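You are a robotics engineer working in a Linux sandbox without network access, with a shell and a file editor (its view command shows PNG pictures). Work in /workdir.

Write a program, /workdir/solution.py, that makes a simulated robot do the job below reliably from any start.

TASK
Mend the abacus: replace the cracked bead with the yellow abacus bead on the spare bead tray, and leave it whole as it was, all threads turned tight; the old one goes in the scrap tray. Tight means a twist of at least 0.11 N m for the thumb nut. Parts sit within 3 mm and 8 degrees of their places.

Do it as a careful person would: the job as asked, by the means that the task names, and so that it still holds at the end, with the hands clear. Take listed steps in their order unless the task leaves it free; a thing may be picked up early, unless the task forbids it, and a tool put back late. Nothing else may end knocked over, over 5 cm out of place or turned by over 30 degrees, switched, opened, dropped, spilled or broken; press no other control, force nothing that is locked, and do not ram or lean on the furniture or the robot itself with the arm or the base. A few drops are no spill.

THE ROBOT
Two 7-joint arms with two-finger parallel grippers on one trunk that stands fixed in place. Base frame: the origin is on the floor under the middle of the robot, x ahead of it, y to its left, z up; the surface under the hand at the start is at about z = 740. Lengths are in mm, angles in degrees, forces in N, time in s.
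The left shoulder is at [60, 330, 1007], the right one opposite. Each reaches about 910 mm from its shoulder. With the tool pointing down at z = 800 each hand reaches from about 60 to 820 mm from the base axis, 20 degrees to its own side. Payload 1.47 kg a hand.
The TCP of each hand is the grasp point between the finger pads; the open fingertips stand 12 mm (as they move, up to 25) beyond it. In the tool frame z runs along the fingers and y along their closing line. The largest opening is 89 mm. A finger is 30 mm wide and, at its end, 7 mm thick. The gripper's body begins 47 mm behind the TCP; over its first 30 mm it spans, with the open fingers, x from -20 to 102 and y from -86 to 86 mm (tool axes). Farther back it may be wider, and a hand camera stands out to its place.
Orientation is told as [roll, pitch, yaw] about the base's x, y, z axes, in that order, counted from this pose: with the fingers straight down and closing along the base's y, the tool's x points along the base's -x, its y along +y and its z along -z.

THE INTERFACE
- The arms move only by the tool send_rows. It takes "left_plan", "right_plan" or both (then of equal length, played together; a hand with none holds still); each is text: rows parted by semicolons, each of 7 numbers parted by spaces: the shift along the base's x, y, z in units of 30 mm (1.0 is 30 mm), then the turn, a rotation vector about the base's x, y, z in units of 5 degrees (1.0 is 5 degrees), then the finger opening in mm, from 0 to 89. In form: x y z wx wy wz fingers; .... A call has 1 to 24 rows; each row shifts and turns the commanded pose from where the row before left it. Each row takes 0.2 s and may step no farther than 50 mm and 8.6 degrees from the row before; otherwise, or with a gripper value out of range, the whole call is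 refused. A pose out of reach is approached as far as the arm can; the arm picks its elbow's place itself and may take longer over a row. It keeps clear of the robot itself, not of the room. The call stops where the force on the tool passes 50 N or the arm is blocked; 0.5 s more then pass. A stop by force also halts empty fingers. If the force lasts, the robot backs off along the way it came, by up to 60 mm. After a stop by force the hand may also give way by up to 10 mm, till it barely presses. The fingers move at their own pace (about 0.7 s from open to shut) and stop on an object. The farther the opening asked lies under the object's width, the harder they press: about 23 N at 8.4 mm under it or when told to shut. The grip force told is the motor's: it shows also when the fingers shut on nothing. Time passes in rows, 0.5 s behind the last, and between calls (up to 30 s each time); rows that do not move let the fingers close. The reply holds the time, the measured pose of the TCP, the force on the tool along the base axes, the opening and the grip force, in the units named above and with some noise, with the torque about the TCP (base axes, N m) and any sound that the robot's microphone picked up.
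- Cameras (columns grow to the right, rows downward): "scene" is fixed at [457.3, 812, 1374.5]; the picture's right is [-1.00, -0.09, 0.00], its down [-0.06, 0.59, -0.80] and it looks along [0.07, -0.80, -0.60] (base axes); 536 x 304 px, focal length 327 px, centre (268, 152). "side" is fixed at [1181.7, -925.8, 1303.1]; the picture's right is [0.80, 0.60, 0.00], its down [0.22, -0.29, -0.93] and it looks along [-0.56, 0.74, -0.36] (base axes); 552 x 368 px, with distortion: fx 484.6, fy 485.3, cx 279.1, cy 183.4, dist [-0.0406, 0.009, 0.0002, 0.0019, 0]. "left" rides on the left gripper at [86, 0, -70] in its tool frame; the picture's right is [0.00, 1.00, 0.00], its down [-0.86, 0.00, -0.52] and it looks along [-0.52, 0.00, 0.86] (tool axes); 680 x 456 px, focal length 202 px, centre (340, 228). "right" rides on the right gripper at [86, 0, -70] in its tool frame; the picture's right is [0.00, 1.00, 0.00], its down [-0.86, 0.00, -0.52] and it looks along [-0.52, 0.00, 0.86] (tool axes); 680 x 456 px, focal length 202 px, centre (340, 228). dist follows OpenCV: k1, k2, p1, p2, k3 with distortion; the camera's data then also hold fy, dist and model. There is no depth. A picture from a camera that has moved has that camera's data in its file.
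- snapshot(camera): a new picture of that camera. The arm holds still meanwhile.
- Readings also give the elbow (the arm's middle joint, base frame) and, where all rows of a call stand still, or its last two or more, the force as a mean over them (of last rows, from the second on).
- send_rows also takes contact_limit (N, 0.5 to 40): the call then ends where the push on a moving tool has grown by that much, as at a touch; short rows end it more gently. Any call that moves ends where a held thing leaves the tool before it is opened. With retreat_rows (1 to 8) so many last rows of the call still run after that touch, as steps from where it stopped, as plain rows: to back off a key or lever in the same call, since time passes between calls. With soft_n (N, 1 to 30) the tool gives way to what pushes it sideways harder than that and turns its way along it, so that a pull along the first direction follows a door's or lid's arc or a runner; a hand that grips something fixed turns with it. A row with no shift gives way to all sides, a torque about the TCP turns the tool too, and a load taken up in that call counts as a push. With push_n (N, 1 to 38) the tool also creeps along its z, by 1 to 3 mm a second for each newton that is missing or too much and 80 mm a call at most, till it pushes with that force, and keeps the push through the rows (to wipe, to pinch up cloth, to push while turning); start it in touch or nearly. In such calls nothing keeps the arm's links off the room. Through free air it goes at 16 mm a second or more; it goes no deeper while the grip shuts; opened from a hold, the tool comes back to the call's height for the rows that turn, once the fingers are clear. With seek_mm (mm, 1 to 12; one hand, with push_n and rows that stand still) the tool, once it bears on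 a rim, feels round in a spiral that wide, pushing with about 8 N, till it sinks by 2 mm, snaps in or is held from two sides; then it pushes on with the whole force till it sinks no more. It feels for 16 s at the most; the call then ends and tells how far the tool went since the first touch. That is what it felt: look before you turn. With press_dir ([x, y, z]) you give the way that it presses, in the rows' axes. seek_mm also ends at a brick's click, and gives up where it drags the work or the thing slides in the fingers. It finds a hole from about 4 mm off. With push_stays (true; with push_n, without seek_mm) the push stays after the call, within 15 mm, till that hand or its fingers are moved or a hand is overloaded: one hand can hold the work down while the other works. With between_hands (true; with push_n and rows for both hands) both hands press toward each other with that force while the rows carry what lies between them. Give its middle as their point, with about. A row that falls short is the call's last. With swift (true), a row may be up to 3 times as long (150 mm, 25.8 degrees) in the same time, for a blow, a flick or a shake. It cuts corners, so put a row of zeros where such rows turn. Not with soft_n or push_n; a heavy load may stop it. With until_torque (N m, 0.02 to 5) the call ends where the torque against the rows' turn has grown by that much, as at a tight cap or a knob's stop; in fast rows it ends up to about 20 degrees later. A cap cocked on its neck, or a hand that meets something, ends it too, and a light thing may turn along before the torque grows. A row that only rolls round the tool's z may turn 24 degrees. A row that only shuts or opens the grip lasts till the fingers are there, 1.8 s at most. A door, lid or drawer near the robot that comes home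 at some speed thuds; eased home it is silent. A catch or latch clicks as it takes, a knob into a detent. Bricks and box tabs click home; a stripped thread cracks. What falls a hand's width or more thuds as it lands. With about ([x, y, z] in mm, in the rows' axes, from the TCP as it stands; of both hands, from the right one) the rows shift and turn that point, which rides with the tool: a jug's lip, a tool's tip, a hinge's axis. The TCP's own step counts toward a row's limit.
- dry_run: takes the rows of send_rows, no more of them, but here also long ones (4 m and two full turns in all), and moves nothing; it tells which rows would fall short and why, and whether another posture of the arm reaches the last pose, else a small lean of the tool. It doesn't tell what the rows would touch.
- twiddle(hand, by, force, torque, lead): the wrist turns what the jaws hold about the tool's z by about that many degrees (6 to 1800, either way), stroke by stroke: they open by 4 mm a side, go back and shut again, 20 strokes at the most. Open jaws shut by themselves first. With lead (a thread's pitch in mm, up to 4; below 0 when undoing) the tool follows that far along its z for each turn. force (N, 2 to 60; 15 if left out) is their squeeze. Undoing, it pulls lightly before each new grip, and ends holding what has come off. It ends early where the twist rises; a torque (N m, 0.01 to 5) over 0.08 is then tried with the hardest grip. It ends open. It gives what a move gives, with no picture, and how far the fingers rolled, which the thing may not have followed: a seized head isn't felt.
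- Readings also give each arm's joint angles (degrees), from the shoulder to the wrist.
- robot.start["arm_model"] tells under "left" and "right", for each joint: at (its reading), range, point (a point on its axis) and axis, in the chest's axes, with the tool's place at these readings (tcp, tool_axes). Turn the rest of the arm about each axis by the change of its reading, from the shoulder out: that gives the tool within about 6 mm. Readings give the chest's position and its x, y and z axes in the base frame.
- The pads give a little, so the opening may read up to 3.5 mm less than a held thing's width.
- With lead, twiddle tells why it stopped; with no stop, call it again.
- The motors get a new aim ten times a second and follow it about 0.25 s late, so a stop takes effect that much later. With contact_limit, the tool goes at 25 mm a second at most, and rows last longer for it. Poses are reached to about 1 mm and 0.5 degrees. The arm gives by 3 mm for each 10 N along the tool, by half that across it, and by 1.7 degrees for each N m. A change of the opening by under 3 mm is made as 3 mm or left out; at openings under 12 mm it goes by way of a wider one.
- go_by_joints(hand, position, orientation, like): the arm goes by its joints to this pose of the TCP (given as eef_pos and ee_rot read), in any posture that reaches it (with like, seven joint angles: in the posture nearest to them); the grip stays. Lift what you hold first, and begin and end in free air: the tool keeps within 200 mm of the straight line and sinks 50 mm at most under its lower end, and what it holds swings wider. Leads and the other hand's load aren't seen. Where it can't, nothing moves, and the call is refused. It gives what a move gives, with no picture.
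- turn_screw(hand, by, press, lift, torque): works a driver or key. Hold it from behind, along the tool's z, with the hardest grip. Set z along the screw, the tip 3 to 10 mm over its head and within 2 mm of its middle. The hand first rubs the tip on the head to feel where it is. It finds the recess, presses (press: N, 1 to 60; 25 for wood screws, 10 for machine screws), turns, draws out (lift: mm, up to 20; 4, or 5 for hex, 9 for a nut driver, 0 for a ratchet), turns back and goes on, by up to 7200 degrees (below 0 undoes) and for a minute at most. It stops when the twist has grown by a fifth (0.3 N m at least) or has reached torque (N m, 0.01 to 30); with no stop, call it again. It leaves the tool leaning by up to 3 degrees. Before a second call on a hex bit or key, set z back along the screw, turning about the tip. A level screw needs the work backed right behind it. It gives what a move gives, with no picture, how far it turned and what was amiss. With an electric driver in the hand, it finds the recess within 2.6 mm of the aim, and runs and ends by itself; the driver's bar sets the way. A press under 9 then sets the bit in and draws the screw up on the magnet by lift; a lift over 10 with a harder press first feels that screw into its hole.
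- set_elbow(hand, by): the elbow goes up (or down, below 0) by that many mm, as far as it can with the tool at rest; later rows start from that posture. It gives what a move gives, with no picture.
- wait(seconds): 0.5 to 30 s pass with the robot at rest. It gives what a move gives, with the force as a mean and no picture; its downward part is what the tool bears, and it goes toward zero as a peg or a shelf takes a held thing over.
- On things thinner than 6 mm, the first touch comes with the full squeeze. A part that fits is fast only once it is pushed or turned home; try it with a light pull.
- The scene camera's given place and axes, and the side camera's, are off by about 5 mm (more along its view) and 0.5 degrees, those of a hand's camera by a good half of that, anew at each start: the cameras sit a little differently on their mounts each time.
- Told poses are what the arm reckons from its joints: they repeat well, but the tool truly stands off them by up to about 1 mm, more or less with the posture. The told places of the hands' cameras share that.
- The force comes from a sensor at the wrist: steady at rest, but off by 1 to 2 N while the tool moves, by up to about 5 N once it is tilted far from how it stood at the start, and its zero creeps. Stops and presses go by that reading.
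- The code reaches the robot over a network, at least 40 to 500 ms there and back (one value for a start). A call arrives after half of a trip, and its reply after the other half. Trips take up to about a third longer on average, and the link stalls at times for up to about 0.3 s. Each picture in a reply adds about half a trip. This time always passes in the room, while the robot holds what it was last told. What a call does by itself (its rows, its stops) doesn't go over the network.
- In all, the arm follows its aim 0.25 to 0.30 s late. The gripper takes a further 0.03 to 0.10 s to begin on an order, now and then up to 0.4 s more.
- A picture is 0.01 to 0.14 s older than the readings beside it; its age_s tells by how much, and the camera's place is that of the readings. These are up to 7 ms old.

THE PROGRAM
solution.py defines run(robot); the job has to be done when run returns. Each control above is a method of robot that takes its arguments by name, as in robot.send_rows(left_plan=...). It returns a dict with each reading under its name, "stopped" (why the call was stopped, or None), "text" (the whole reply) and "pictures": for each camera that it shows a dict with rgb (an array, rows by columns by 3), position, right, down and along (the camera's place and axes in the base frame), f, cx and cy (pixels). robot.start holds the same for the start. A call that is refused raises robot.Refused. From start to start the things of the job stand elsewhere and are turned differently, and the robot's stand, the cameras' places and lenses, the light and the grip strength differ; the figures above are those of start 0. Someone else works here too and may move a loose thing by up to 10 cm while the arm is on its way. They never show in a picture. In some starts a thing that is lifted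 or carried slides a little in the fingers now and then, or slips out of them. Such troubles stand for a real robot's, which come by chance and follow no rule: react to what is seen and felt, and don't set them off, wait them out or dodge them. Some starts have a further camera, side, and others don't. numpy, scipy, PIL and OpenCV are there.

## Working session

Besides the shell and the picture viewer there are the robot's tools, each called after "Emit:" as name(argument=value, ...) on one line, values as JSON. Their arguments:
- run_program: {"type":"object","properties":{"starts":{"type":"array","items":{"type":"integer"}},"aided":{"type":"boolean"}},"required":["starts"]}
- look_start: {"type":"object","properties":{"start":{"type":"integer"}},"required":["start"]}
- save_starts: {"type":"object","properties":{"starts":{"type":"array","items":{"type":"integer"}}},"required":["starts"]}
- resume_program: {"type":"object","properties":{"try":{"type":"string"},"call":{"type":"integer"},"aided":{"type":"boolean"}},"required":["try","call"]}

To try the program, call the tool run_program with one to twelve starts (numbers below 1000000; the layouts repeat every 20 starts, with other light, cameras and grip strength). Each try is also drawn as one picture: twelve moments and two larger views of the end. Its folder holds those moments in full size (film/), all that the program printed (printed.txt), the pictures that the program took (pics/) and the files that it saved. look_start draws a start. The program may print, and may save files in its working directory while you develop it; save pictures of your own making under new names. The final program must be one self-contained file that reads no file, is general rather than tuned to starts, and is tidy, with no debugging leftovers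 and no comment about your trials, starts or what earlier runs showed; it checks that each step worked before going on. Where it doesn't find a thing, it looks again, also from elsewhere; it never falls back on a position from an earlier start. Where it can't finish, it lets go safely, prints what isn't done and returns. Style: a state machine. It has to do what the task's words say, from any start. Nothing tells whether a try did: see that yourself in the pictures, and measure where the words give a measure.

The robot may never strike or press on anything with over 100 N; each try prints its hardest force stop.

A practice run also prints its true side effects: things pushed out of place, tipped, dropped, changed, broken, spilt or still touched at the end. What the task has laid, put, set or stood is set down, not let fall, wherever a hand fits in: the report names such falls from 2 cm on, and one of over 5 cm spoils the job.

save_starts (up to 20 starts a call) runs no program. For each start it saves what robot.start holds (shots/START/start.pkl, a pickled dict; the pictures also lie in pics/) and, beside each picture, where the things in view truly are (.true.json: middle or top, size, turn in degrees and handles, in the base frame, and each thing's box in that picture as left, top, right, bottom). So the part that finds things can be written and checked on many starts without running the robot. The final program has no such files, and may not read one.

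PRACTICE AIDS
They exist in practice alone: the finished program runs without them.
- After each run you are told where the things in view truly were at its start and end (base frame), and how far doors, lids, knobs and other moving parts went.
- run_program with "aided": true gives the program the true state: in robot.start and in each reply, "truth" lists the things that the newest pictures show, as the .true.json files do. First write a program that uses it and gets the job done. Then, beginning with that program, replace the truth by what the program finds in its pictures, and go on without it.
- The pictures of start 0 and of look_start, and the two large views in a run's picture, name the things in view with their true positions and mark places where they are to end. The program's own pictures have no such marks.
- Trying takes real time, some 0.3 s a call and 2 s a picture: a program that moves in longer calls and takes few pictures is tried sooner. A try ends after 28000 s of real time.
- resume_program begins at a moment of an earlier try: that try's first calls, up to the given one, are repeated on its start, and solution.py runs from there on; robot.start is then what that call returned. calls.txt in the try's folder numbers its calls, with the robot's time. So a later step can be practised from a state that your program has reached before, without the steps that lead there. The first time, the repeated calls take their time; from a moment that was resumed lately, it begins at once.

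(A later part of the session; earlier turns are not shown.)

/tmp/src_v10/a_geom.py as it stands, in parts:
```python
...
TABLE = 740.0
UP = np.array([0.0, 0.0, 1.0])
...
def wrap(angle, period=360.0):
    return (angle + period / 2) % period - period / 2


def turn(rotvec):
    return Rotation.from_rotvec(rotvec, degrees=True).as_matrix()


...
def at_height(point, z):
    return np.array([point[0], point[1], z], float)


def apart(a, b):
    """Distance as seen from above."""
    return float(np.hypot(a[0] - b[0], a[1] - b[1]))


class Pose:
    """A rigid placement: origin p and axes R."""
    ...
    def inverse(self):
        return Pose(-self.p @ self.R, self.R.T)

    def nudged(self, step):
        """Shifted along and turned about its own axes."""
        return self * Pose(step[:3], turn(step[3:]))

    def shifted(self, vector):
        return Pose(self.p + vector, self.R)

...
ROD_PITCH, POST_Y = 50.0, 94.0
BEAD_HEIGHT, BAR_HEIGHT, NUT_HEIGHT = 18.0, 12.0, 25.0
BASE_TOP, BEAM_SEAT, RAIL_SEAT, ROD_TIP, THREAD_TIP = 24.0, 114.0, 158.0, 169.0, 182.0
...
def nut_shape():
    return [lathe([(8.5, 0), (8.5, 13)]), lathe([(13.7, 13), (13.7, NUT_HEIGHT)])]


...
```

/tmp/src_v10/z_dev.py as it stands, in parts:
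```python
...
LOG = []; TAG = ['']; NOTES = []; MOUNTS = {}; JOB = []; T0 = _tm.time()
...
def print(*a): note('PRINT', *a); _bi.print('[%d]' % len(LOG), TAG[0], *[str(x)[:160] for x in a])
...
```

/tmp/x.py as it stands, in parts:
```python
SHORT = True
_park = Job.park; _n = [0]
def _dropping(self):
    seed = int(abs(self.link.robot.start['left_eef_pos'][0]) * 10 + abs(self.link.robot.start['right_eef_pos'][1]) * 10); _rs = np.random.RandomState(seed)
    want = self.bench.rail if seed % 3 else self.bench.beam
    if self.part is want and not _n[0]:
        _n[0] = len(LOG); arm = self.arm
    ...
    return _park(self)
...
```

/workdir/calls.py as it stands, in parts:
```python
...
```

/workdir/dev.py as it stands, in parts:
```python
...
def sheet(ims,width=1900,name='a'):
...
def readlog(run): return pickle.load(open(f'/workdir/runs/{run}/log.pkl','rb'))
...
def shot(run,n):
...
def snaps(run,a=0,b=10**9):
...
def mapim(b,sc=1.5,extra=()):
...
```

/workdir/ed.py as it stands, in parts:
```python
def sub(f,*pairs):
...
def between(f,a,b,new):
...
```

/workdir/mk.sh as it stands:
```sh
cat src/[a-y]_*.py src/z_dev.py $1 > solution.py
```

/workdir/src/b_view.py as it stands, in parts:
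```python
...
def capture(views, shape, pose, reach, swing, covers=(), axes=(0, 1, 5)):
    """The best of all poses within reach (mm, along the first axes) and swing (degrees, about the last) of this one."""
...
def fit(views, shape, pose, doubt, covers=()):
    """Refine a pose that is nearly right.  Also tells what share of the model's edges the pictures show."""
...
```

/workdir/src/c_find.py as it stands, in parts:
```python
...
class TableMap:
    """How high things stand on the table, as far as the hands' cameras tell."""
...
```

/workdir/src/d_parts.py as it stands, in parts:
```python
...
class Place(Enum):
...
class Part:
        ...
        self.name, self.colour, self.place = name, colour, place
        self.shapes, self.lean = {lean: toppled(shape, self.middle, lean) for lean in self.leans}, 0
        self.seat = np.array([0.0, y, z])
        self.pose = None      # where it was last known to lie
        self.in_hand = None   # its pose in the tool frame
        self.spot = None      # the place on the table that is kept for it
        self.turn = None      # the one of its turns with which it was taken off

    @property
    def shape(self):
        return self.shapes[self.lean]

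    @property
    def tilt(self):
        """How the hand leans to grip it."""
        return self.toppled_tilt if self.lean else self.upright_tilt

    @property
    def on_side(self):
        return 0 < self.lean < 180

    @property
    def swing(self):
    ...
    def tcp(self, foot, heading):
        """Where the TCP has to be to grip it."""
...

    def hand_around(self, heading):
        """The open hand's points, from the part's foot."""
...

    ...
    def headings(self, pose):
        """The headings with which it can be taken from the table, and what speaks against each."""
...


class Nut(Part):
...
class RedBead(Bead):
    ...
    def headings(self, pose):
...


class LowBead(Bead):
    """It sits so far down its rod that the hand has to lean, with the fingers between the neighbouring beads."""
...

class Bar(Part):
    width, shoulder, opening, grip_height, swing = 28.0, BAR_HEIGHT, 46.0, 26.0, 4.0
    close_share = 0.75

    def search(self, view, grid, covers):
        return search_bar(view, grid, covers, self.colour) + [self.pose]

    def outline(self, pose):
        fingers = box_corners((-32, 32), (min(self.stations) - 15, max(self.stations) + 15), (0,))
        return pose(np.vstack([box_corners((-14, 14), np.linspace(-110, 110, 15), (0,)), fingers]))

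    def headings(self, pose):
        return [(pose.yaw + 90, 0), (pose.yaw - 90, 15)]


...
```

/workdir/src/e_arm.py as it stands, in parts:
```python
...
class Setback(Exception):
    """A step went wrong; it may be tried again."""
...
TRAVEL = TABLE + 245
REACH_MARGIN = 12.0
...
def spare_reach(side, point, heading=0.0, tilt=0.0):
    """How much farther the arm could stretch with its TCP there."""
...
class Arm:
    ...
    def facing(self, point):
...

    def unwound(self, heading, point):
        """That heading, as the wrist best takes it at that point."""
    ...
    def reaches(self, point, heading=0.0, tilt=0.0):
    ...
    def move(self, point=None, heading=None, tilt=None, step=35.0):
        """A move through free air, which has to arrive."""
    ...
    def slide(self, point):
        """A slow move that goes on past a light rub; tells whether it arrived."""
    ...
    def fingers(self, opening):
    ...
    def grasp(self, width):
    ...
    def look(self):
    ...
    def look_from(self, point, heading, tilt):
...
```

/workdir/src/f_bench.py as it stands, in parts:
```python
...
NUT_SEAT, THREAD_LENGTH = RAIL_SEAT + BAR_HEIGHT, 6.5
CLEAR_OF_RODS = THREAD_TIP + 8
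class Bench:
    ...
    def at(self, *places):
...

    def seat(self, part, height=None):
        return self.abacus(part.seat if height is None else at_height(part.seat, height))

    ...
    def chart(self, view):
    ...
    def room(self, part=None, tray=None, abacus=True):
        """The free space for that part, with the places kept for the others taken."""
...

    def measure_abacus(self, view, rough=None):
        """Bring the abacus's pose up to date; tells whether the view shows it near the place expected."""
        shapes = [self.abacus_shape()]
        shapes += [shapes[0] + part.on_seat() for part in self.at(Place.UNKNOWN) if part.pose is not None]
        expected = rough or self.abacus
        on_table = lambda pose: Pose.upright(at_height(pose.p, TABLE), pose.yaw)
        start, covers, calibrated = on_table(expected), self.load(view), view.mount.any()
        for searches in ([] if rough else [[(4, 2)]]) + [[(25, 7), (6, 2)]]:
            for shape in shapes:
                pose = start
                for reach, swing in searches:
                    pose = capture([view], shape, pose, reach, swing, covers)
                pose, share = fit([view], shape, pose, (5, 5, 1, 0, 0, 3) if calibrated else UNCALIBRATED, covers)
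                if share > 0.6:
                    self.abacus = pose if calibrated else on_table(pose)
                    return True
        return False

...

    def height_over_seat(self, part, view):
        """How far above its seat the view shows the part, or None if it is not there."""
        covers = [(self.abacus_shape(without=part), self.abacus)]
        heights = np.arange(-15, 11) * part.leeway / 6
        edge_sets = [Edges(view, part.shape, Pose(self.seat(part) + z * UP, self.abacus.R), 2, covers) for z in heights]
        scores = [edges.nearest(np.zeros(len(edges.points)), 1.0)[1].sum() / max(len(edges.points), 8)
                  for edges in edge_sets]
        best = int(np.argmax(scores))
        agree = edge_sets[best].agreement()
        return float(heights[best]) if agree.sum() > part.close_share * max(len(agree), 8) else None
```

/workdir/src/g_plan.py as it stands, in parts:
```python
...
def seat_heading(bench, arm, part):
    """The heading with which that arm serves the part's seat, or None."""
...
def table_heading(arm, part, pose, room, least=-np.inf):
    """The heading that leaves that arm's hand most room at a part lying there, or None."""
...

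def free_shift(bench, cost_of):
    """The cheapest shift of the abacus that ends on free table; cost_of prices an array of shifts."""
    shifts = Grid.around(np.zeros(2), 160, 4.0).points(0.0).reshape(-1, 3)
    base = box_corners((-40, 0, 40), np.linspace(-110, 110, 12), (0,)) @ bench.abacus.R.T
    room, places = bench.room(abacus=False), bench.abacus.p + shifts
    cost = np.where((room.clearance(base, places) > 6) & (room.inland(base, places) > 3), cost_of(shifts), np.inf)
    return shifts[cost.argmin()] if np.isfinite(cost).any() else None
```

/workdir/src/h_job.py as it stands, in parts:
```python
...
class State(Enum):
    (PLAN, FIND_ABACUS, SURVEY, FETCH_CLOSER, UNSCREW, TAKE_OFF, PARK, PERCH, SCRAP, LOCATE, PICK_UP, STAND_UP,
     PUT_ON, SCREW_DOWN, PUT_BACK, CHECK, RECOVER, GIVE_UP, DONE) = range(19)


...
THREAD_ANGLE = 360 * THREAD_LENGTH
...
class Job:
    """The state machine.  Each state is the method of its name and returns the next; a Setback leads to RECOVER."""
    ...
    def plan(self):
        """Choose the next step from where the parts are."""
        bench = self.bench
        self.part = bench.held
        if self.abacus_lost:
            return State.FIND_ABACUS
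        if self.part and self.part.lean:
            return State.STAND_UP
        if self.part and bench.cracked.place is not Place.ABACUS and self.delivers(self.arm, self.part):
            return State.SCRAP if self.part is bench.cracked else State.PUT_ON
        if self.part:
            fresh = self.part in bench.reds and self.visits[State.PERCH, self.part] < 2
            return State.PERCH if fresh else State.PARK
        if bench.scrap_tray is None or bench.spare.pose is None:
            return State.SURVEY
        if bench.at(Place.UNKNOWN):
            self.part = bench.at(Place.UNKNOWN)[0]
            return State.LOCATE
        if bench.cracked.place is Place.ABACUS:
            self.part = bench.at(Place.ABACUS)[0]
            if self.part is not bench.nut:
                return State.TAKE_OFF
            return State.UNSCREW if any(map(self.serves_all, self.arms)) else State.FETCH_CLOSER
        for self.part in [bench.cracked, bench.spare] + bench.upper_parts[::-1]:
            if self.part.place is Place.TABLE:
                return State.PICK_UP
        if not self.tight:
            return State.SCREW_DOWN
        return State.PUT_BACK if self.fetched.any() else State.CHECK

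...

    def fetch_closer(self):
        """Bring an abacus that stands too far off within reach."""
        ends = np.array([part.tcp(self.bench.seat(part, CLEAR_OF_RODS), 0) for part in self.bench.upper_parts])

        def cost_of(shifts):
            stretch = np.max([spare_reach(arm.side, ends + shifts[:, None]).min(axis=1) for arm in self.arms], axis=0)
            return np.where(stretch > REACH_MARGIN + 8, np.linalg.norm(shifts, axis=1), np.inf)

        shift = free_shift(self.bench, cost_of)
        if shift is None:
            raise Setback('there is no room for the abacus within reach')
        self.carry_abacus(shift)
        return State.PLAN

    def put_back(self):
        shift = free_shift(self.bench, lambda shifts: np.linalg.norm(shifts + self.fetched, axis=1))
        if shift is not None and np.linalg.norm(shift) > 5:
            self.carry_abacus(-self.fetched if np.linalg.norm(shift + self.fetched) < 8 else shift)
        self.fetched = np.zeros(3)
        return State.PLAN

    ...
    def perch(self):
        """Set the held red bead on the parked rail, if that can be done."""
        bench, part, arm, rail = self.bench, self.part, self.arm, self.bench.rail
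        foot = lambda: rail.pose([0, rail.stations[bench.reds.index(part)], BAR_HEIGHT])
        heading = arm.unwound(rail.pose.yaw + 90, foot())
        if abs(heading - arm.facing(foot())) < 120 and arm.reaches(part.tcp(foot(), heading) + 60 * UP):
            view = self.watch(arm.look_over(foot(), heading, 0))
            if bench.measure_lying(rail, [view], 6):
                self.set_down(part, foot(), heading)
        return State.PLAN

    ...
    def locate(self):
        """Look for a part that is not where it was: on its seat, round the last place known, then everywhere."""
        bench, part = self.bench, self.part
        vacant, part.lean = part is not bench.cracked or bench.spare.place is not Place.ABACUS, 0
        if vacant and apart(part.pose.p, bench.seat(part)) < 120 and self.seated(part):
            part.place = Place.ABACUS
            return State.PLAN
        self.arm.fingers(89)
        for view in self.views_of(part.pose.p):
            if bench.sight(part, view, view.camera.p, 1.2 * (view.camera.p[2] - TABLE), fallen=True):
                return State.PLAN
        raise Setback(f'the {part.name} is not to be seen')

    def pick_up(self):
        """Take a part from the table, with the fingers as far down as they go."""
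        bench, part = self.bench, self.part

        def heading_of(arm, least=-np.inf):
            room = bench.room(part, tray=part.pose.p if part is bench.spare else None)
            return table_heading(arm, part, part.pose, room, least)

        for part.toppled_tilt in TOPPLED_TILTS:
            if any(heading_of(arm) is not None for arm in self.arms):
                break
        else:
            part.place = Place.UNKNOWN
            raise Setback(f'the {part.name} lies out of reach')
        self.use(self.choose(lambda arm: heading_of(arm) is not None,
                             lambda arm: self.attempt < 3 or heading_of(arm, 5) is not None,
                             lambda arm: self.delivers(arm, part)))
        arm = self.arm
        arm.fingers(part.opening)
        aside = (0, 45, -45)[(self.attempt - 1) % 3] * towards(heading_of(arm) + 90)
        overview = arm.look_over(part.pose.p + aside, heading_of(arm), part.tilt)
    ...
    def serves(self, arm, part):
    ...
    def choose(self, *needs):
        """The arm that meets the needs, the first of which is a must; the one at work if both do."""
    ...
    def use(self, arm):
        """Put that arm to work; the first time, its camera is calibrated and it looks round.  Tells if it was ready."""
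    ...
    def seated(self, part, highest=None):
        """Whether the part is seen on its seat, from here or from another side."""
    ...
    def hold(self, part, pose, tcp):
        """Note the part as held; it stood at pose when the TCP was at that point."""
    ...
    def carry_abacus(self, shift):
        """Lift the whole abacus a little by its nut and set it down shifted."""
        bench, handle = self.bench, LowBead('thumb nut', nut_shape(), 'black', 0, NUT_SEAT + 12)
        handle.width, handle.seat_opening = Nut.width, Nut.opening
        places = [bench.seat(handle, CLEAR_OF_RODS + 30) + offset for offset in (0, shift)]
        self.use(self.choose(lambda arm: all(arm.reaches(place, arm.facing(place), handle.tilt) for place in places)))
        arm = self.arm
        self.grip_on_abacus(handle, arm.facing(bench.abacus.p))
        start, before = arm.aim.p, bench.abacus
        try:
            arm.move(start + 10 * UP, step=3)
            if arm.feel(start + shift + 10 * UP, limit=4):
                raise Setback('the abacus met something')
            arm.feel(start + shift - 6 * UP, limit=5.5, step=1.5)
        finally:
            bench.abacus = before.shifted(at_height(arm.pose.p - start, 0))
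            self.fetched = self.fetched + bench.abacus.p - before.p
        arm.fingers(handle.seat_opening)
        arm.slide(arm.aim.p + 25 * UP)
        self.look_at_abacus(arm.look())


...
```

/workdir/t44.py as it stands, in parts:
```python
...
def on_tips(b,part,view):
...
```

View /workdir/v/a.png

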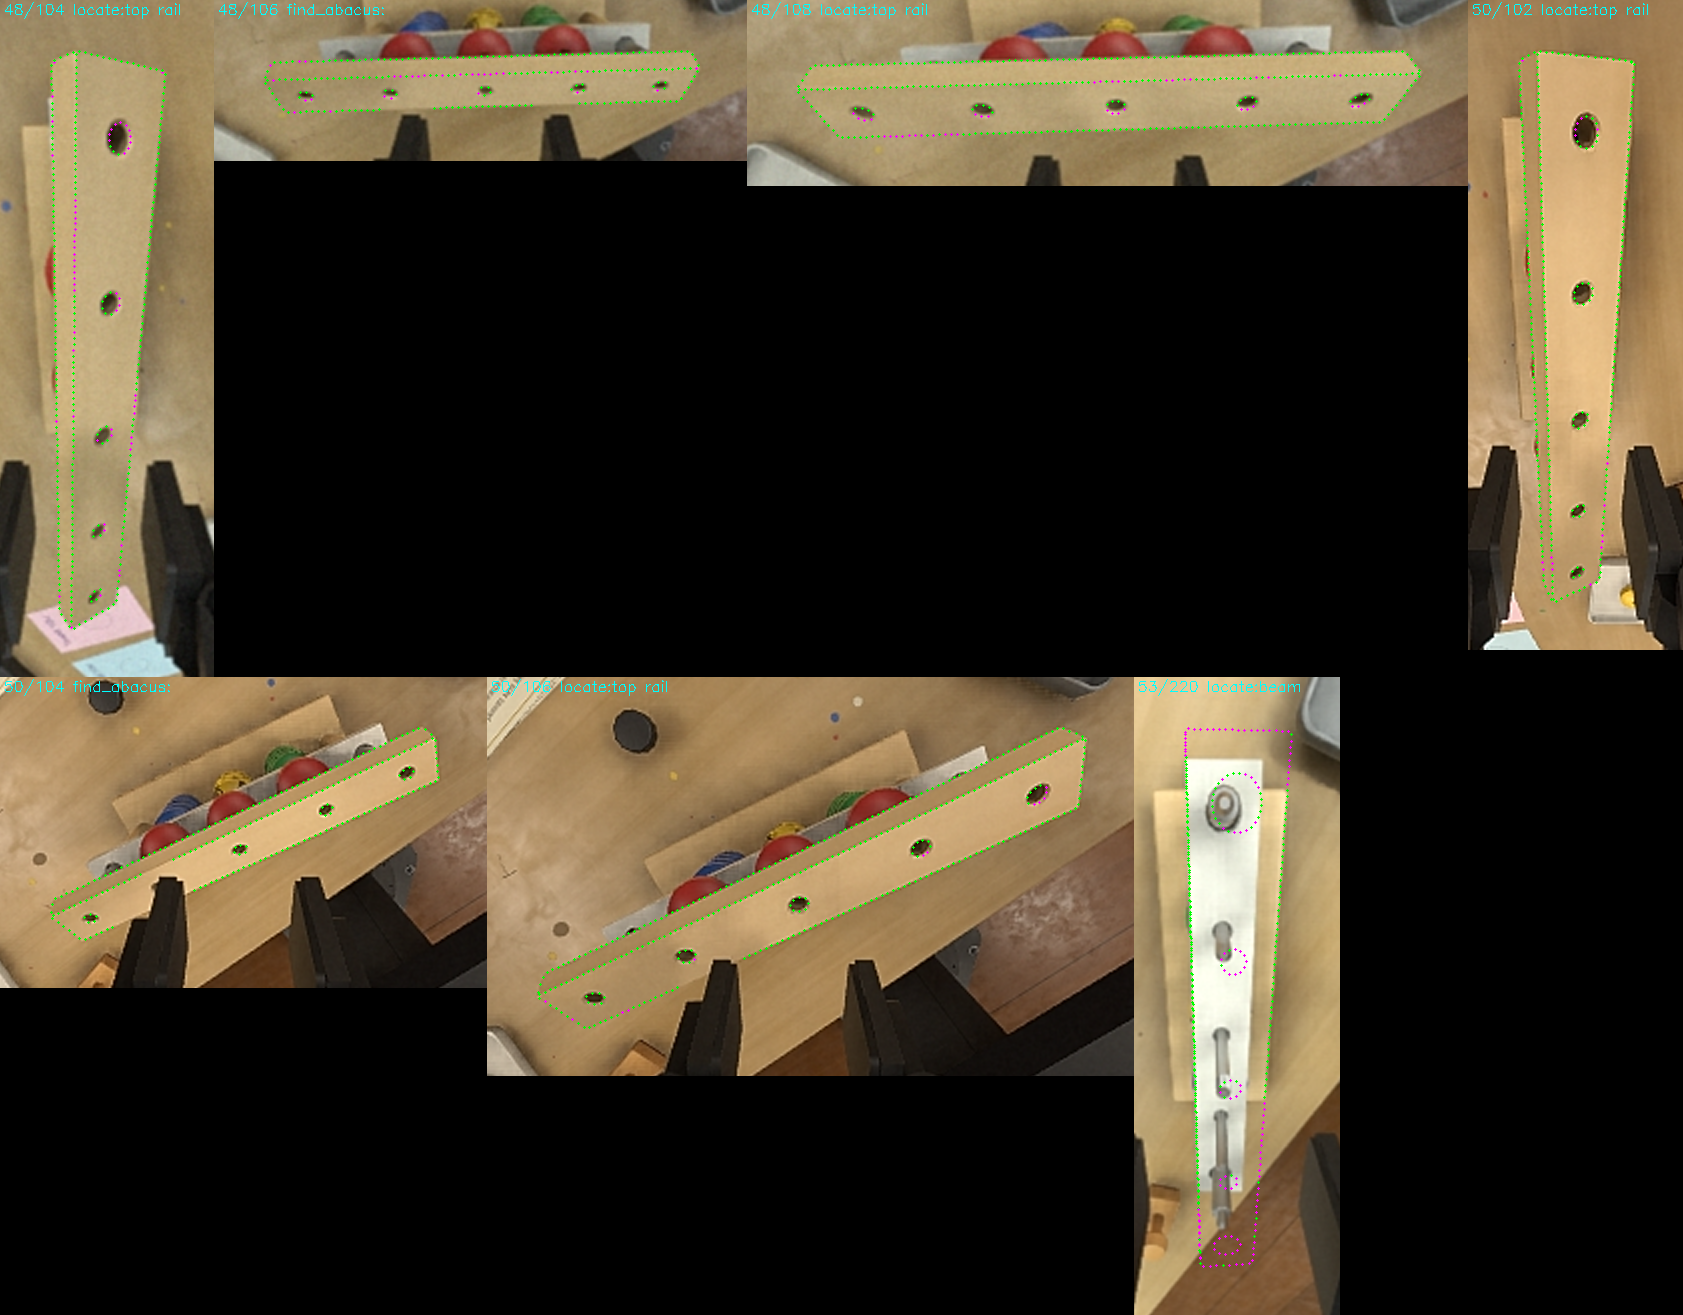

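```bash
cd /workdir && cp -r src /tmp/src_v11 && cat x2.py | head -30; cat > /tmp/e.py <<'E'
from ed import *
sub('d_parts.py', """class Bar(Part):
""", """class Handle(LowBead):
    \"\"\"What the whole abacus is carried by: its nut or its middle rod.\"\"\"

    def __init__(self, name, width, z):
        super().__init__(name, nut_shape(), None, 0, z)
        self.width, self.seat_opening = width, width + 16.4


class Bar(Part):
""")
sub('f_bench.py', """    def seat(self, part, height=None):""", """    @property
    def handle(self):
        if self.nut.place is Place.ABACUS:
            return Handle(self.nut.name, Nut.width, NUT_SEAT + 12)
        return Handle('middle rod', 6.0, THREAD_TIP - 26)

    def seat(self, part, height=None):""")
sub('f_bench.py', """    def height_over_seat(self, part, view):""", """    def on_tips(self, bar, view):
        \"\"\"The pose of a bar that has caught on the tips of the rods, or None.\"\"\"
        roughs = [capture([view], bar.shape, Pose(self.seat(bar, z), self.abacus.R @ turn([0, roll, 0])), 8, 6,
                          axes=(0, 2, 5)) for z in (ROD_TIP, THREAD_TIP) for roll in range(-30, 31, 15)]
        pose, share = max((fit([view], bar.shape, rough, (4, 4, 5, 4, 10, 4)) for rough in roughs), key=itemgetter(1))
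        return pose if share > bar.close_share and pose.p[2] > TABLE + RAIL_SEAT + 2 * bar.leeway else None

    def height_over_seat(self, part, view):""")
sub('g_plan.py', """def free_shift(bench, cost_of):""", """def hemmed_in(bench, bar, shifts):
    \"\"\"For each shift of the abacus, whether it would stand in the way of a hand at that lying bar.\"\"\"
    hand = np.vstack([bar.hand_around(heading) for heading, _ in bar.headings(bar.pose)])
    x, y, z = bench.abacus.inverse()(bar.pose.p + hand[hand[:, 2] < TableMap.ABACUS] - shifts[:, None]).T
    return (np.hypot(x, np.maximum(np.abs(y) - POST_Y, 0)) < np.where(z > BASE_TOP + 6, 28, 44)).any(axis=0)


def free_shift(bench, cost_of):""")
sub('h_job.py', """    (PLAN, FIND_ABACUS, SURVEY, FETCH_CLOSER, UNSCREW, TAKE_OFF, PARK, PERCH, SCRAP, LOCATE, PICK_UP, STAND_UP,
     PUT_ON, SCREW_DOWN, PUT_BACK, CHECK, RECOVER, GIVE_UP, DONE) = range(19)
""", """    (PLAN, FIND_ABACUS, SURVEY, SHIFT_ABACUS, UNSCREW, TAKE_OFF, PARK, PERCH, SCRAP, LOCATE, UNHOOK, PICK_UP,
     STAND_UP, PUT_ON, SCREW_DOWN, PUT_BACK, CHECK, RECOVER, GIVE_UP, DONE) = range(20)
""")
sub('h_job.py', """            return State.LOCATE
        if bench.cracked.place is Place.ABACUS:""", """            return State.LOCATE
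        if bench.hems_in(np.zeros((1, 3)))[0]:
            return State.SHIFT_ABACUS
        if bench.cracked.place is Place.ABACUS:""")
sub('h_job.py', "else State.FETCH_CLOSER", "else State.SHIFT_ABACUS")
between('h_job.py', "    def fetch_closer(self):", "    def put_back(self):", '''    def shift_abacus(self):
        """Bring an abacus that stands too far off within reach, or move it away from a bar that lies hard by it."""
        bench = self.bench
        ends = np.array([part.tcp(bench.seat(part, CLEAR_OF_RODS), 0) for part in bench.upper_parts])

        def cost_of(shifts):
            stretch = np.max([spare_reach(arm.side, ends + shifts[:, None]).min(axis=1) for arm in self.arms], axis=0)
            usable = (stretch > REACH_MARGIN + 8) & ~bench.hems_in(shifts, margin=8)
            return np.where(usable, np.linalg.norm(shifts, axis=1), np.inf)

        shift = free_shift(bench, cost_of)
        if shift is None:
            raise Setback('there is no room for the abacus within reach')
        self.carry_abacus(shift)
        return State.PLAN

''')
between('g_plan.py', "def hemmed_in(", "def free_shift(", "")
sub('f_bench.py', """    def measure_abacus(self, view, rough=None):""", """    def hems_in(self, shifts, margin=0.0):
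        \"\"\"For each shift of the abacus, whether it would leave the hand no room at a bar on the table.\"\"\"
        hands = [bar.pose.p + bar.hand_around(bar.pose.yaw + 90) for bar in self.at(Place.TABLE)
                 if isinstance(bar, Bar)]
        points = np.vstack(hands + [np.zeros((0, 3))])
        x, y, z = self.abacus.inverse()(points[points[:, 2] < TABLE + CLEAR_OF_RODS] - shifts[:, None]).T
        distance = np.hypot(x, np.maximum(np.abs(y) - POST_Y, 0))
        return (distance < margin + np.where(z > BASE_TOP + 6, 24, 42)).any(axis=0)

    def measure_abacus(self, view, rough=None):""")
sub('h_job.py', """        if vacant and apart(part.pose.p, bench.seat(part)) < 120 and self.seated(part):
            part.place = Place.ABACUS
            return State.PLAN
        self.arm.fingers(89)
""", """        if vacant and apart(part.pose.p, bench.seat(part)) < 120:
            if isinstance(part, Bar) and bench.on_tips(part, self.arm.look()):
                return State.UNHOOK
            if self.seated(part):
                part.place = Place.ABACUS
                return State.PLAN
        self.arm.fingers(89)
""")
sub('h_job.py', """fallen=True):
                return State.PLAN
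        raise Setback(f'the {part.name} is not to be seen')
""", """fallen=True):
                part.spot = None
                return State.PLAN
        raise Setback(f'the {part.name} is not to be seen')

    def unhook(self):
        \"\"\"Take a bar that hangs on the tips of the rods as it is; on the table it will settle flat.\"\"\"
        bench, part = self.bench, self.part
        self.use(self.choose(lambda arm: self.serves(arm, part)))
        arm, heading = self.arm, seat_heading(bench, self.arm, part)
        arm.fingers(part.opening + 6)
        pose = bench.on_tips(part, arm.look_from(at_height(bench.abacus.p, TRAVEL), heading, 0))
        if pose is None:
            raise Setback(f'the {part.name} no longer hangs on the rods')
        middle = pose(BAR_HEIGHT / 2 * UP)
        arm.move(middle + 45 * UP, heading + wrap(pose.yaw - bench.abacus.yaw))
        if not arm.slide(middle + 15 * UP):
            raise Setback(f'the fingers met something above the {part.name}')
        arm.grasp(part.width + 1.5)
        self.hold(part, pose, arm.pose.p)
        if not arm.slide(arm.aim.p + 25 * UP):
            raise Setback(f'the {part.name} sticks on its rods')
        return State.PARK
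""")
sub('h_job.py', """        \"\"\"Lift the whole abacus a little by its nut and set it down shifted.\"\"\"
        bench, handle = self.bench, LowBead('thumb nut', nut_shape(), 'black', 0, NUT_SEAT + 12)
        handle.width, handle.seat_opening = Nut.width, Nut.opening
""", """        \"\"\"Lift the whole abacus a little and set it down shifted.\"\"\"
        bench, handle = self.bench, self.bench.handle
""")
E
PYTHONPATH=. python3 /tmp/e.py; grep -n "fetched\|FETCH" src/h_job.py; cat ed.py
```

```text
def run(robot):
    link = Link(robot); arm = Arm(link, 'left'); arm.grip = 0.0
    say = lambda t: _bi.print(t, arm.pose.p, arm.read('contact_force'), 'Tz', arm.read('wrist_torque')[2], 'gap', arm.gap, 'hd %.0f' % arm.heading)
    say('start')
    for i in range(10):
        arm.fingers(39); arm.roll(arm.facing(arm.aim.p) + 150 - arm.heading); arm.grasp(27.6)
        t = arm.roll(-300, push_n=3, until_torque=0.08); say(f'stroke {i} {t}')
        if t: break
        arm.relax()
        if i == 0: t = arm.feel(arm.pose.p + 8 * UP, 2.5, 1.5); say(f' lift {t}')
    arm.fingers(44); arm.look()
    _save()
31:        self.fetched = np.zeros(3)
85:        return State.PUT_BACK if self.fetched.any() else State.CHECK
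128:        shift = free_shift(self.bench, lambda shifts: np.linalg.norm(shifts + self.fetched, axis=1))
130:            self.carry_abacus(-self.fetched if np.linalg.norm(shift + self.fetched) < 8 else shift)
131:        self.fetched = np.zeros(3)
686:            self.fetched = self.fetched + bench.abacus.p - before.p
def sub(f,*pairs):
    s=open('/workdir/src/'+f).read()
    for a,b in zip(pairs[::2],pairs[1::2]):
        assert s.count(a)==1,(s.count(a),a)
        s=s.replace(a,b)
    open('/workdir/src/'+f,'w').write(s)
def between(f,a,b,new):
    s=open('/workdir/src/'+f).read(); i=s.index(a); j=s.index(b,i+1) if b else len(s)
    open('/workdir/src/'+f,'w').write(s[:i]+new+s[j:])
```

```bash
cd /workdir && cat > /tmp/e.py <<'E'
from ed import *
between('f_bench.py', "    def hems_in(", "    def measure_abacus(", '''    def hems_in(self, shifts, margin=3.0):
        """For each shift of the abacus, whether it would leave the hand no room at a bar on the table."""
        def blocked(bar, heading):
            hand = bar.hand_around(heading)
            x, y, z = self.abacus.inverse()(bar.pose.p + hand[hand[:, 2] < CLEAR_OF_RODS] - shifts[:, None]).T
            return (np.maximum(abs(x) - np.where(z > BASE_TOP + 6, 20, 40), abs(y) - 110) < margin).any(axis=0)

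        return np.any([blocked(bar, bar.pose.yaw + 90) & blocked(bar, bar.pose.yaw - 90)
                       for bar in (self.rail, self.beam) if bar.place is Place.TABLE], axis=0)

''')
sub('h_job.py', "if bench.hems_in(np.zeros((1, 3)))[0]:", "if bench.hems_in(np.zeros((1, 3))):")
sub('h_job.py', "~bench.hems_in(shifts, margin=8)", "~bench.hems_in(shifts, margin=14)")
E
PYTHONPATH=. python3 /tmp/e.py
cat > restore.py <<'E'
from dev import *
import base64, zlib
run,call,stop=sys.argv[1],int(sys.argv[2]),int(sys.argv[3])
L=readlog(run); n=snaps(run,call+1)[0]; v,b=shot(run,n)
for m in snaps(run,0,call):
    w,bb=shot(run,m); k=L[m-1]
    if w.tool is not None and bb.abacus is not None and k['tag'].startswith(('survey','park','unscrew')) and (k['tag'].startswith(('survey','park')) or m<45):
        side=list(k['pics'])[0]; w.mount=L[n-1]['mounts'].get(side,np.zeros(6)); bb.map=b.map; bb.chart(w)
S=dict(bench=L[n-1]['bench'],height=b.map.height,votes=b.map.votes_for_table,mounts=L[n-1]['mounts'],side=list(L[n-1]['pics'])[0])
open('/tmp/x.py','w').write('''
import base64 as _b, zlib as _z
_S = _pk.loads(_z.decompress(_b.b64decode(%r)))
_init = Job.__init__
def _restored(self, robot):
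    robot.start.setdefault('pictures', {})
    _init(self, robot); b = self.bench; P = lambda t: None if t is None else Pose(*t); s = _S['bench']
    b.abacus = P(s['abacus']); b.scrap_tray = s['tray']; b.map.height = _S['height']; b.map.votes_for_table = _S['votes']
    for p, (pl, pose, ih, seat, spot) in zip(b.parts, s['parts']):
        p.place = Place[pl]; p.pose = P(pose); p.in_hand = P(ih); p.seat = seat; p.spot = P(spot)
    for a in self.arms:
        a.grip = round(a.gap)
        if a.side in _S['mounts'] and _S['mounts'][a.side].any(): a.mount, a.calibrated = _S['mounts'][a.side], True
        if a.side == _S['side']: self.arm = a
    self.abacus_lost, self.start_views, self.tight, self.undone = False, None, False, THREAD_ANGLE
Job.__init__ = _restored
_plan = Job.plan
Job.plan = lambda self: State.DONE if len(LOG) > %d else _plan(self)
''' % (base64.b64encode(zlib.compress(pickle.dumps(S))).decode(),stop))
print(n,[(p.name,p.place.name) for p in b.parts]); sheet([mapim(b)])
E
python3 calls.py 032_start248 100 104 | cut -c1-120;  python3 restore.py 032_start248 103 45; sh mk.sh /tmp/x.py
```

```text
100 send 1r d[0. 0. 0.] w[0. 0. 0.] g34  -> [568.6  38.2 968.4] [-0.1 -0.2 62.9] F [0.4 0.3 0. ] Tz0.00 gap 33.5  
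101 wait  {'seconds': 1.5} -> [568.6  38.2 968.3] [-0.1 -0.2 62.9] F [ 0.1  0.  -0.1] Tz0.00 gap 33.5  
102 send 1r d[ 0.   0.  16.7] w[0. 0. 0.] g34  -> [568.5  37.6 985.4] [-0.1 -0.1 62.9] F [ 0.5  0.2 -0.2] Tz0.00 gap 33.
103 send 1r d[ 1.6  1.8 -0.1] w[0. 0. 0.] g34  -> [570.4  39.6 985.4] [-0.1 -0.2 62.9] F [ 0.2  0.3 -0.1] Tz-0.01 gap 33
104 snap   -> [570.4  39.6 985.4] [-0.1 -0.2 62.9] F [ 0.2  0.3 -0.1] Tz-0.01 gap 33.5  
104 [('thumb nut', 'TABLE'), ('top rail', 'UNKNOWN'), ('first red bead', 'ABACUS'), ('second red bead', 'ABACUS'), ('third red bead', 'ABACUS'), ('beam', 'ABACUS'), ('cracked bead', 'ABACUS'), ('spare bead', 'TABLE')]
```

Emit:
resume_program(try="032_start248", call=103)

```text
start 248: the program ran to its end; ended at 262 s after 54 calls; force stops 0; side effects: abacus red is still touched; picture: runs/033_start248/film.png
truly, at the start (base frame, mm): abacus base middle [573.0, 40.0, 830.0], turned -118.0 degrees; blue abacus bead middle [596.0, 84.0, 773.0], turned -118.0 degrees; blue abacus bead middle [596.0, 84.0, 791.0], turned -118.0 degrees; blue abacus bead middle [596.0, 84.0, 809.0], turned -118.0 degrees; blue abacus bead middle [596.0, 84.0, 827.0], turned -118.0 degrees; yellow abacus bead middle [573.0, 40.0, 773.0], turned -118.0 degrees; yellow abacus bead middle [573.0, 40.0, 791.0], turned -118.0 degrees; yellow abacus bead middle [573.0, 40.0, 809.0], turned -118.0 degrees; yellow abacus bead middle [576.0, 379.0, 753.0], turned -63.0 degrees; green abacus bead middle [549.0, -4.0, 773.0], turned -118.0 degrees; green abacus bead middle [549.0, -4.0, 791.0], turned -118.0 degrees; green abacus bead middle [549.0, -4.0, 809.0], turned -118.0 degrees; green abacus bead middle [549.0, -4.0, 827.0],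 turned -118.0 degrees; abacus beam middle [573.0, 40.0, 860.0], turned -118.0 degrees; red abacus bead middle [596.0, 84.0, 875.0], turned -118.0 degrees; red abacus bead middle [573.0, 40.0, 875.0], turned -118.0 degrees
truly, at the end (base frame, mm): abacus base middle [571.0, 42.0, 830.0], turned -117.0 degrees; blue abacus bead middle [593.0, 86.0, 773.0], turned -117.0 degrees; blue abacus bead middle [593.0, 86.0, 791.0], turned -117.0 degrees; blue abacus bead middle [593.0, 86.0, 809.0], turned -117.0 degrees; blue abacus bead middle [593.0, 86.0, 827.0], turned -117.0 degrees; yellow abacus bead middle [571.0, 42.0, 773.0], turned -117.0 degrees; yellow abacus bead middle [571.0, 42.0, 791.0], turned -117.0 degrees; yellow abacus bead middle [571.0, 42.0, 809.0], turned -117.0 degrees; yellow abacus bead middle [576.0, 379.0, 753.0], turned -63.0 degrees; green abacus bead middle [548.0, -3.0, 773.0], turned -117.0 degrees; green abacus bead middle [548.0, -3.0, 791.0], turned -117.0 degrees; green abacus bead middle [548.0, -3.0, 809.0], turned -117.0 degrees; green abacus bead middle [548.0, -3.0, 827.0], turned -117.0 degrees; abacus beam middle [570.0, 42.0, 860.0], turned -117.0 degrees; red abacus bead middle [561.0, 521.0, 749.0], turned -166.0 degrees; red abacus bead middle [570.0, 42.0, 940.0], turned -117.0 degrees
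calls 54 clock 262.0 wall 633
```

```bash
cd /workdir && cut -c1-170 runs/033_start248/notes.txt | head -50; python3 restore.py 032_start253 123 75; sh mk.sh /tmp/x.py;  python3 calls.py 032_start253 121 124 | cut -c1-120
```

```text
[0 0s] == locate:top rail left wall 531
[1 184s] == unhook:top rail left wall 532
[5 190s]    feel False to [568.1  40.9 935.6] at [568.1  41.2 935.9] F[ 0.1  0.2 -0.2]
[7 193s]    feel False to [568.1  40.9 960.6] at [568.3  41.3 960.7] F[ 0.2 -0.1 -0.4]
[7 193s] == park:top rail left wall 546
[10 198s]    measure_held [ 0.  -2.2 22.1] [ -49.4   -1.4 -172.3] bite 13 s0.57
[13 204s]    feel False to [646.8 268.  774.2] at [647.1 267.4 774.7] F[ 0.2  0.4 -0.4]
[14 206s]    feel True to [646.8 268.  748.1] at [647.2 267.2 766.6] F[0.1 0.1 0.8]
[16 208s]    feel False to [647.3 267.2 788.6] at [647.2 267.5 788.7] F[ 0.2  0.  -0.1]
[17 210s] == take_off:first red bead left wall 564
[22 215s]    measure_abacus True [570.1  40.  739.6] -27.2 s0.89
[24 218s]    feel False to [592.9  84.5 930.1] at [592.8  84.2 929.8] F[0.3 0.  0. ]
[25 218s]    measure_abacus True [570.1  40.  739.6] -27.2 s0.89
[27 222s]    feel False to [593.   84.5 885.1] at [592.7  84.5 883.9] F[0.2 0.2 0.1]
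[28 222s]    measure_abacus True [569.9  40.2 739.7] -27.2 s0.87
[30 227s]    feel False to [593.   84.5 948.6] at [592.7  84.8 948.1] F[0.4 0.2 0.3]
[31 227s]    measure_held [-0.1 -0.2 18.8] [-0.  -0.2 -0. ] bite 19 s0.64
[31 227s] == perch:first red bead left wall 587
[31 227s] == perch:first red bead left wall 587
[31 227s] == park:first red bead left wall 587
[34 232s]    measure_held [-0.1 -0.5 18.5] [ 0.2 -0.2 -0. ] bite 19 s0.90
[37 238s]    feel False to [562.1 521.5 773.9] at [562.1 521.7 772.8] F[ 0.   0.1 -0.1]
[38 239s]    feel True to [562.1 521.5 744.5] at [561.8 521.7 765. ] F[0.4 0.1 0. ]
[40 242s]    feel False to [561.7 521.7 786.9] at [561.7 521.7 787. ] F[0.3 0.1 0. ]
[41 244s] == take_off:second red bead left wall 603
[45 250s]    measure_abacus True [570.2  39.9 739.5] -27.2 s0.97
[47 253s]    feel False to [570.2  39.9 930. ] at [570.1  40.2 929.8] F[ 0.1 -0.1  0. ]
[48 253s]    measure_abacus True [570.3  40.1 739.6] -27.2 s0.96
[50 257s]    feel False to [570.3  40.1 885.1] at [570.   40.7 885.2] F[0.2 0.3 0.3]
[51 257s]    measure_abacus True [570.4  40.  739.8] -27.1 s0.91
[53 262s]    feel False to [570.3  40.1 948.9] at [570.5  40.8 949.8] F[0.2 0.4 0.1]
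[54 262s]    measure_held [ 0.5  0.2 19. ] [0.1 0.1 0.1] bite 19 s1.00
124 [('thumb nut', 'TABLE'), ('top rail', 'UNKNOWN'), ('first red bead', 'ABACUS'), ('second red bead', 'ABACUS'), ('third red bead', 'ABACUS'), ('beam', 'ABACUS'), ('cracked bead', 'ABACUS'), ('spare bead', 'TABLE')]
121 send 1r d[0. 0. 0.] w[0. 0. 0.] g34  -> [622.2 -64.9 985.4] [  0.1  -0.1 116.9] F [-0.3 -0.7  0. ] Tz0.01 gap 33.5  
122 wait  {'seconds': 1.5} -> [622.1 -64.9 985.4] [  0.1  -0.1 116.9] F [-0.4 -0.4 -0.2] Tz0.01 gap 33.5  
123 send 1r d[ 1.9 -2.1 -0.4] w[ 0.  -0.1  0. ] g34  -> [624.6 -67.3 985.1] [  0.1  -0.1 116.9] F [-0.4 -0.1  0. ] Tz0.0
124 snap   -> [624.6 -67.3 985.1] [  0.1  -0.1 116.9] F [-0.4 -0.1  0. ] Tz0.01 gap 33.5  
```

```bash
cd /workdir && cat > /tmp/e.py <<'E'
from ed import *
sub('h_job.py', """        self.hold(part, pose, arm.pose.p)
        if not arm.slide(arm.aim.p + 25 * UP):""", """        self.hold(part, pose.nudged([0, 0, 0, 0, 0, heading - 90 - bench.abacus.yaw]), arm.pose.p)
        if not arm.slide(arm.aim.p + 25 * UP):""")
sub('h_job.py', """        heading = arm.unwound(rail.pose.yaw + 90, foot())
        if abs(heading - arm.facing(foot())) < 120 and arm.reaches(part.tcp(foot(), heading) + 60 * UP):
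""", """        heading = table_heading(arm, part, Pose(foot(), rail.pose.R), bench.room(part))
        if heading is not None:
""")
E
PYTHONPATH=. python3 /tmp/e.py; python3 restore.py 032_start253 123 400; sh mk.sh /tmp/x.py
```

```text
124 [('thumb nut', 'TABLE'), ('top rail', 'UNKNOWN'), ('first red bead', 'ABACUS'), ('second red bead', 'ABACUS'), ('third red bead', 'ABACUS'), ('beam', 'ABACUS'), ('cracked bead', 'ABACUS'), ('spare bead', 'TABLE')]
```

Emit:
resume_program(try="032_start253", call=123)

```text
start 253: the program ran to its end; ended at 778 s after 417 calls; force stops 0; side effects: none; picture: runs/034_start253/film.png
truly, at the start (base frame, mm): abacus base middle [627.0, -65.0, 830.0], turned -62.0 degrees; blue abacus bead middle [603.0, -21.0, 773.0], turned -62.0 degrees; blue abacus bead middle [603.0, -21.0, 791.0], turned -62.0 degrees; blue abacus bead middle [603.0, -21.0, 809.0], turned -62.0 degrees; blue abacus bead middle [603.0, -21.0, 827.0], turned -62.0 degrees; yellow abacus bead middle [627.0, -65.0, 773.0], turned -62.0 degrees; yellow abacus bead middle [627.0, -65.0, 791.0], turned -62.0 degrees; yellow abacus bead middle [627.0, -65.0, 809.0], turned -62.0 degrees; yellow abacus bead middle [700.0, 299.0, 753.0], turned -97.0 degrees; green abacus bead middle [650.0, -109.0, 773.0], turned -62.0 degrees; green abacus bead middle [650.0, -109.0, 791.0], turned -62.0 degrees; green abacus bead middle [650.0, -109.0, 809.0], turned -62.0 degrees; green abacus bead middle [650.0, -109.0, 827.0], turned -62.0 degrees; abacus beam middle [627.0, -65.0, 860.0], turned -62.0 degrees; red abacus bead middle [603.0, -21.0, 875.0], turned -62.0 degrees; red abacus bead middle [627.0, -65.0, 875.0], turned -62.0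 degrees
truly, at the end (base frame, mm): abacus base middle [652.0, -54.0, 830.0], turned -63.0 degrees; blue abacus bead middle [629.0, -9.0, 773.0], turned -63.0 degrees; blue abacus bead middle [629.0, -9.0, 791.0], turned -63.0 degrees; blue abacus bead middle [629.0, -9.0, 809.0], turned -63.0 degrees; blue abacus bead middle [629.0, -9.0, 827.0], turned -62.0 degrees; yellow abacus bead middle [652.0, -54.0, 773.0], turned -63.0 degrees; yellow abacus bead middle [652.0, -54.0, 791.0], turned -63.0 degrees; yellow abacus bead middle [652.0, -54.0, 809.0], turned -63.0 degrees; yellow abacus bead middle [652.0, -54.0, 827.0], turned -70.0 degrees; green abacus bead middle [675.0, -98.0, 773.0], turned -62.0 degrees; green abacus bead middle [675.0, -98.0, 791.0], turned -62.0 degrees; green abacus bead middle [675.0, -98.0, 809.0], turned -63.0 degrees; green abacus bead middle [675.0, -98.0, 827.0], turned -63.0 degrees; abacus beam middle [653.0, -54.0, 860.0], turned -63.0 degrees; red abacus bead middle [630.0, -9.0, 875.0], turned -63.0 degrees; red abacus bead middle [653.0, -54.0, 875.0], turned -63.0 degrees
calls 417 clock 777.5 wall 1975
```

```bash
cd /workdir && cut -c1-150 runs/034_start253/notes.txt | sed -n 14,50p; grep "==\|PRINT" runs/034_start253/notes.txt | awk '{printf "%s %s %s; ", $1,$4,$5}'
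```

```text
[11 221s]    refine top rail [521.1 -15.3 740. ] -155.1 s0.61
[11 221s]    refine top rail [520.9 -14.9 740. ] -155.1 s0.60
[11 221s]    refine top rail [541.2 -58.4 740. ] -155.1 s0.75
[11 221s]    refine top rail [501.   28.1 740. ] -155.1 s0.43
[11 221s]    refine top rail [ 561.4 -102.   740. ] -155.1 s1.00
[11 221s] == shift_abacus: right wall 563
[15 226s]    measure_abacus True [623.4 -67.3 739.7] 26.6 s0.82
[17 228s]    measure_abacus True [623.3 -67.1 739.8] 26.5 s0.85
[19 231s]    feel False to [619.1 -69.1 925.8] at [619.  -68.5 926.2] F[-0.3 -0.7 -1.3]
[20 231s]    measure_abacus True [623.5 -67.2 739.9] 26.5 s0.84
[23 236s]    feel False to [647.1 -57.1 935.8] at [646.9 -57.2 935.2] F[-0.1 -0.3 -7.4]
[24 238s]    feel True to [647.1 -57.1 919.8] at [647.5 -56.7 925.9] F[-0.1 -0.3 -5.3]
[26 241s]    feel False to [647.1 -57.1 950.9] at [647.  -56.9 951. ] F[-0.4 -0.5 -1.5]
[27 241s]    measure_abacus True [651.3 -54.1 739.9] 26.3 s0.87
[27 241s] == take_off:first red bead right wall 649
[32 247s]    measure_abacus True [651.1 -53.9 739.6] 26.5 s0.85
[34 250s]    feel False to [628.7  -9.1 930.1] at [628.3  -8.9 929.8] F[-0.4 -0.4  0.2]
[35 250s]    measure_abacus True [651.2 -54.4 739.7] 26.5 s0.85
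[37 254s]    feel False to [629.   -9.6 885.2] at [629.   -9.7 884.7] F[-0.3 -0.6  0.3]
[38 254s]    measure_abacus True [651.1 -54.2 739.7] 26.4 s0.79
[40 259s]    feel False to [629.   -9.6 949.6] at [628.7  -9.4 949.3] F[-0.5 -0.5 -0.2]
[41 259s]    measure_held [ 0.1 -0.4 19.1] [ 0.2 -0.3  0.1] bite 19 s0.62
[41 259s] == perch:first red bead right wall 724
[44 265s]    measure_held [ 0.  -0.1 19.5] [ 0.1 -0.3  0.1] bite 18 s0.65
[44 265s]    refine top rail [ 562.1 -101.2  740. ] -155.0 s1.00
[47 270s]    feel False to [ 592.4 -166.5  780.5] at [ 591.5 -166.6  781. ] F[-0.5 -0.4 -0.1]
[48 272s]    feel True to [ 592.4 -166.5  757.5] at [ 591.9 -166.7  771.5] F[-0.4 -0.1  0.4]
[50 275s]    feel False to [ 591.9 -166.7  793.5] at [ 591.7 -167.3  793.3] F[-0.6 -0.2 -0.2]
[51 276s] == take_off:second red bead right wall 749
[55 279s]    measure_abacus True [651.5 -53.9 739.8] 26.4 s0.91
[57 282s]    feel False to [651.5 -53.9 930.3] at [651.5 -53.8 929.7] F[-0.1 -0.2  0.2]
[58 282s]    measure_abacus True [651.4 -54.2 740. ] 26.4 s0.89
[60 286s]    feel False to [651.4 -54.2 885.5] at [651.7 -54.1 885.2] F[-0.4 -0.3  0.1]
[61 286s]    measure_abacus True [651.9 -54.  740. ] 26.4 s0.85
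[63 291s]    feel False to [651.4 -54.2 949.6] at [651.6 -54.2 949.6] F[-0.2 -0.4 -0.3]
[64 291s]    measure_held [-0.2  0.7 19. ] [-0.   0.3 -0. ] bite 19 s1.00
[64 291s] == perch:second red bead right wall 804
[0 locate:top rail; [11 shift_abacus: right; [27 take_off:first red; [41 perch:first red; [51 take_off:second red; [64 perch:second red; [74 take_off:third red; [87 perch:third red; [97 take_off:beam right; [111 park:beam right; [121 take_off:cracked bead; [137 scrap:cracked bead; [150 pick_up:spare bead; [167 put_on:spare bead; [184 pick_up:beam left; [201 put_on:beam right; [217 pick_up:third red; [231 put_on:third red; [247 pick_up:second red; [260 put_on:second red; [277 pick_up:first red; [290 put_on:first red; [306 pick_up:top rail; [320 put_on:top rail; [335 pick_up:thumb nut; [349 put_on:thumb nut; [366 screw_down:thumb nut; 
```

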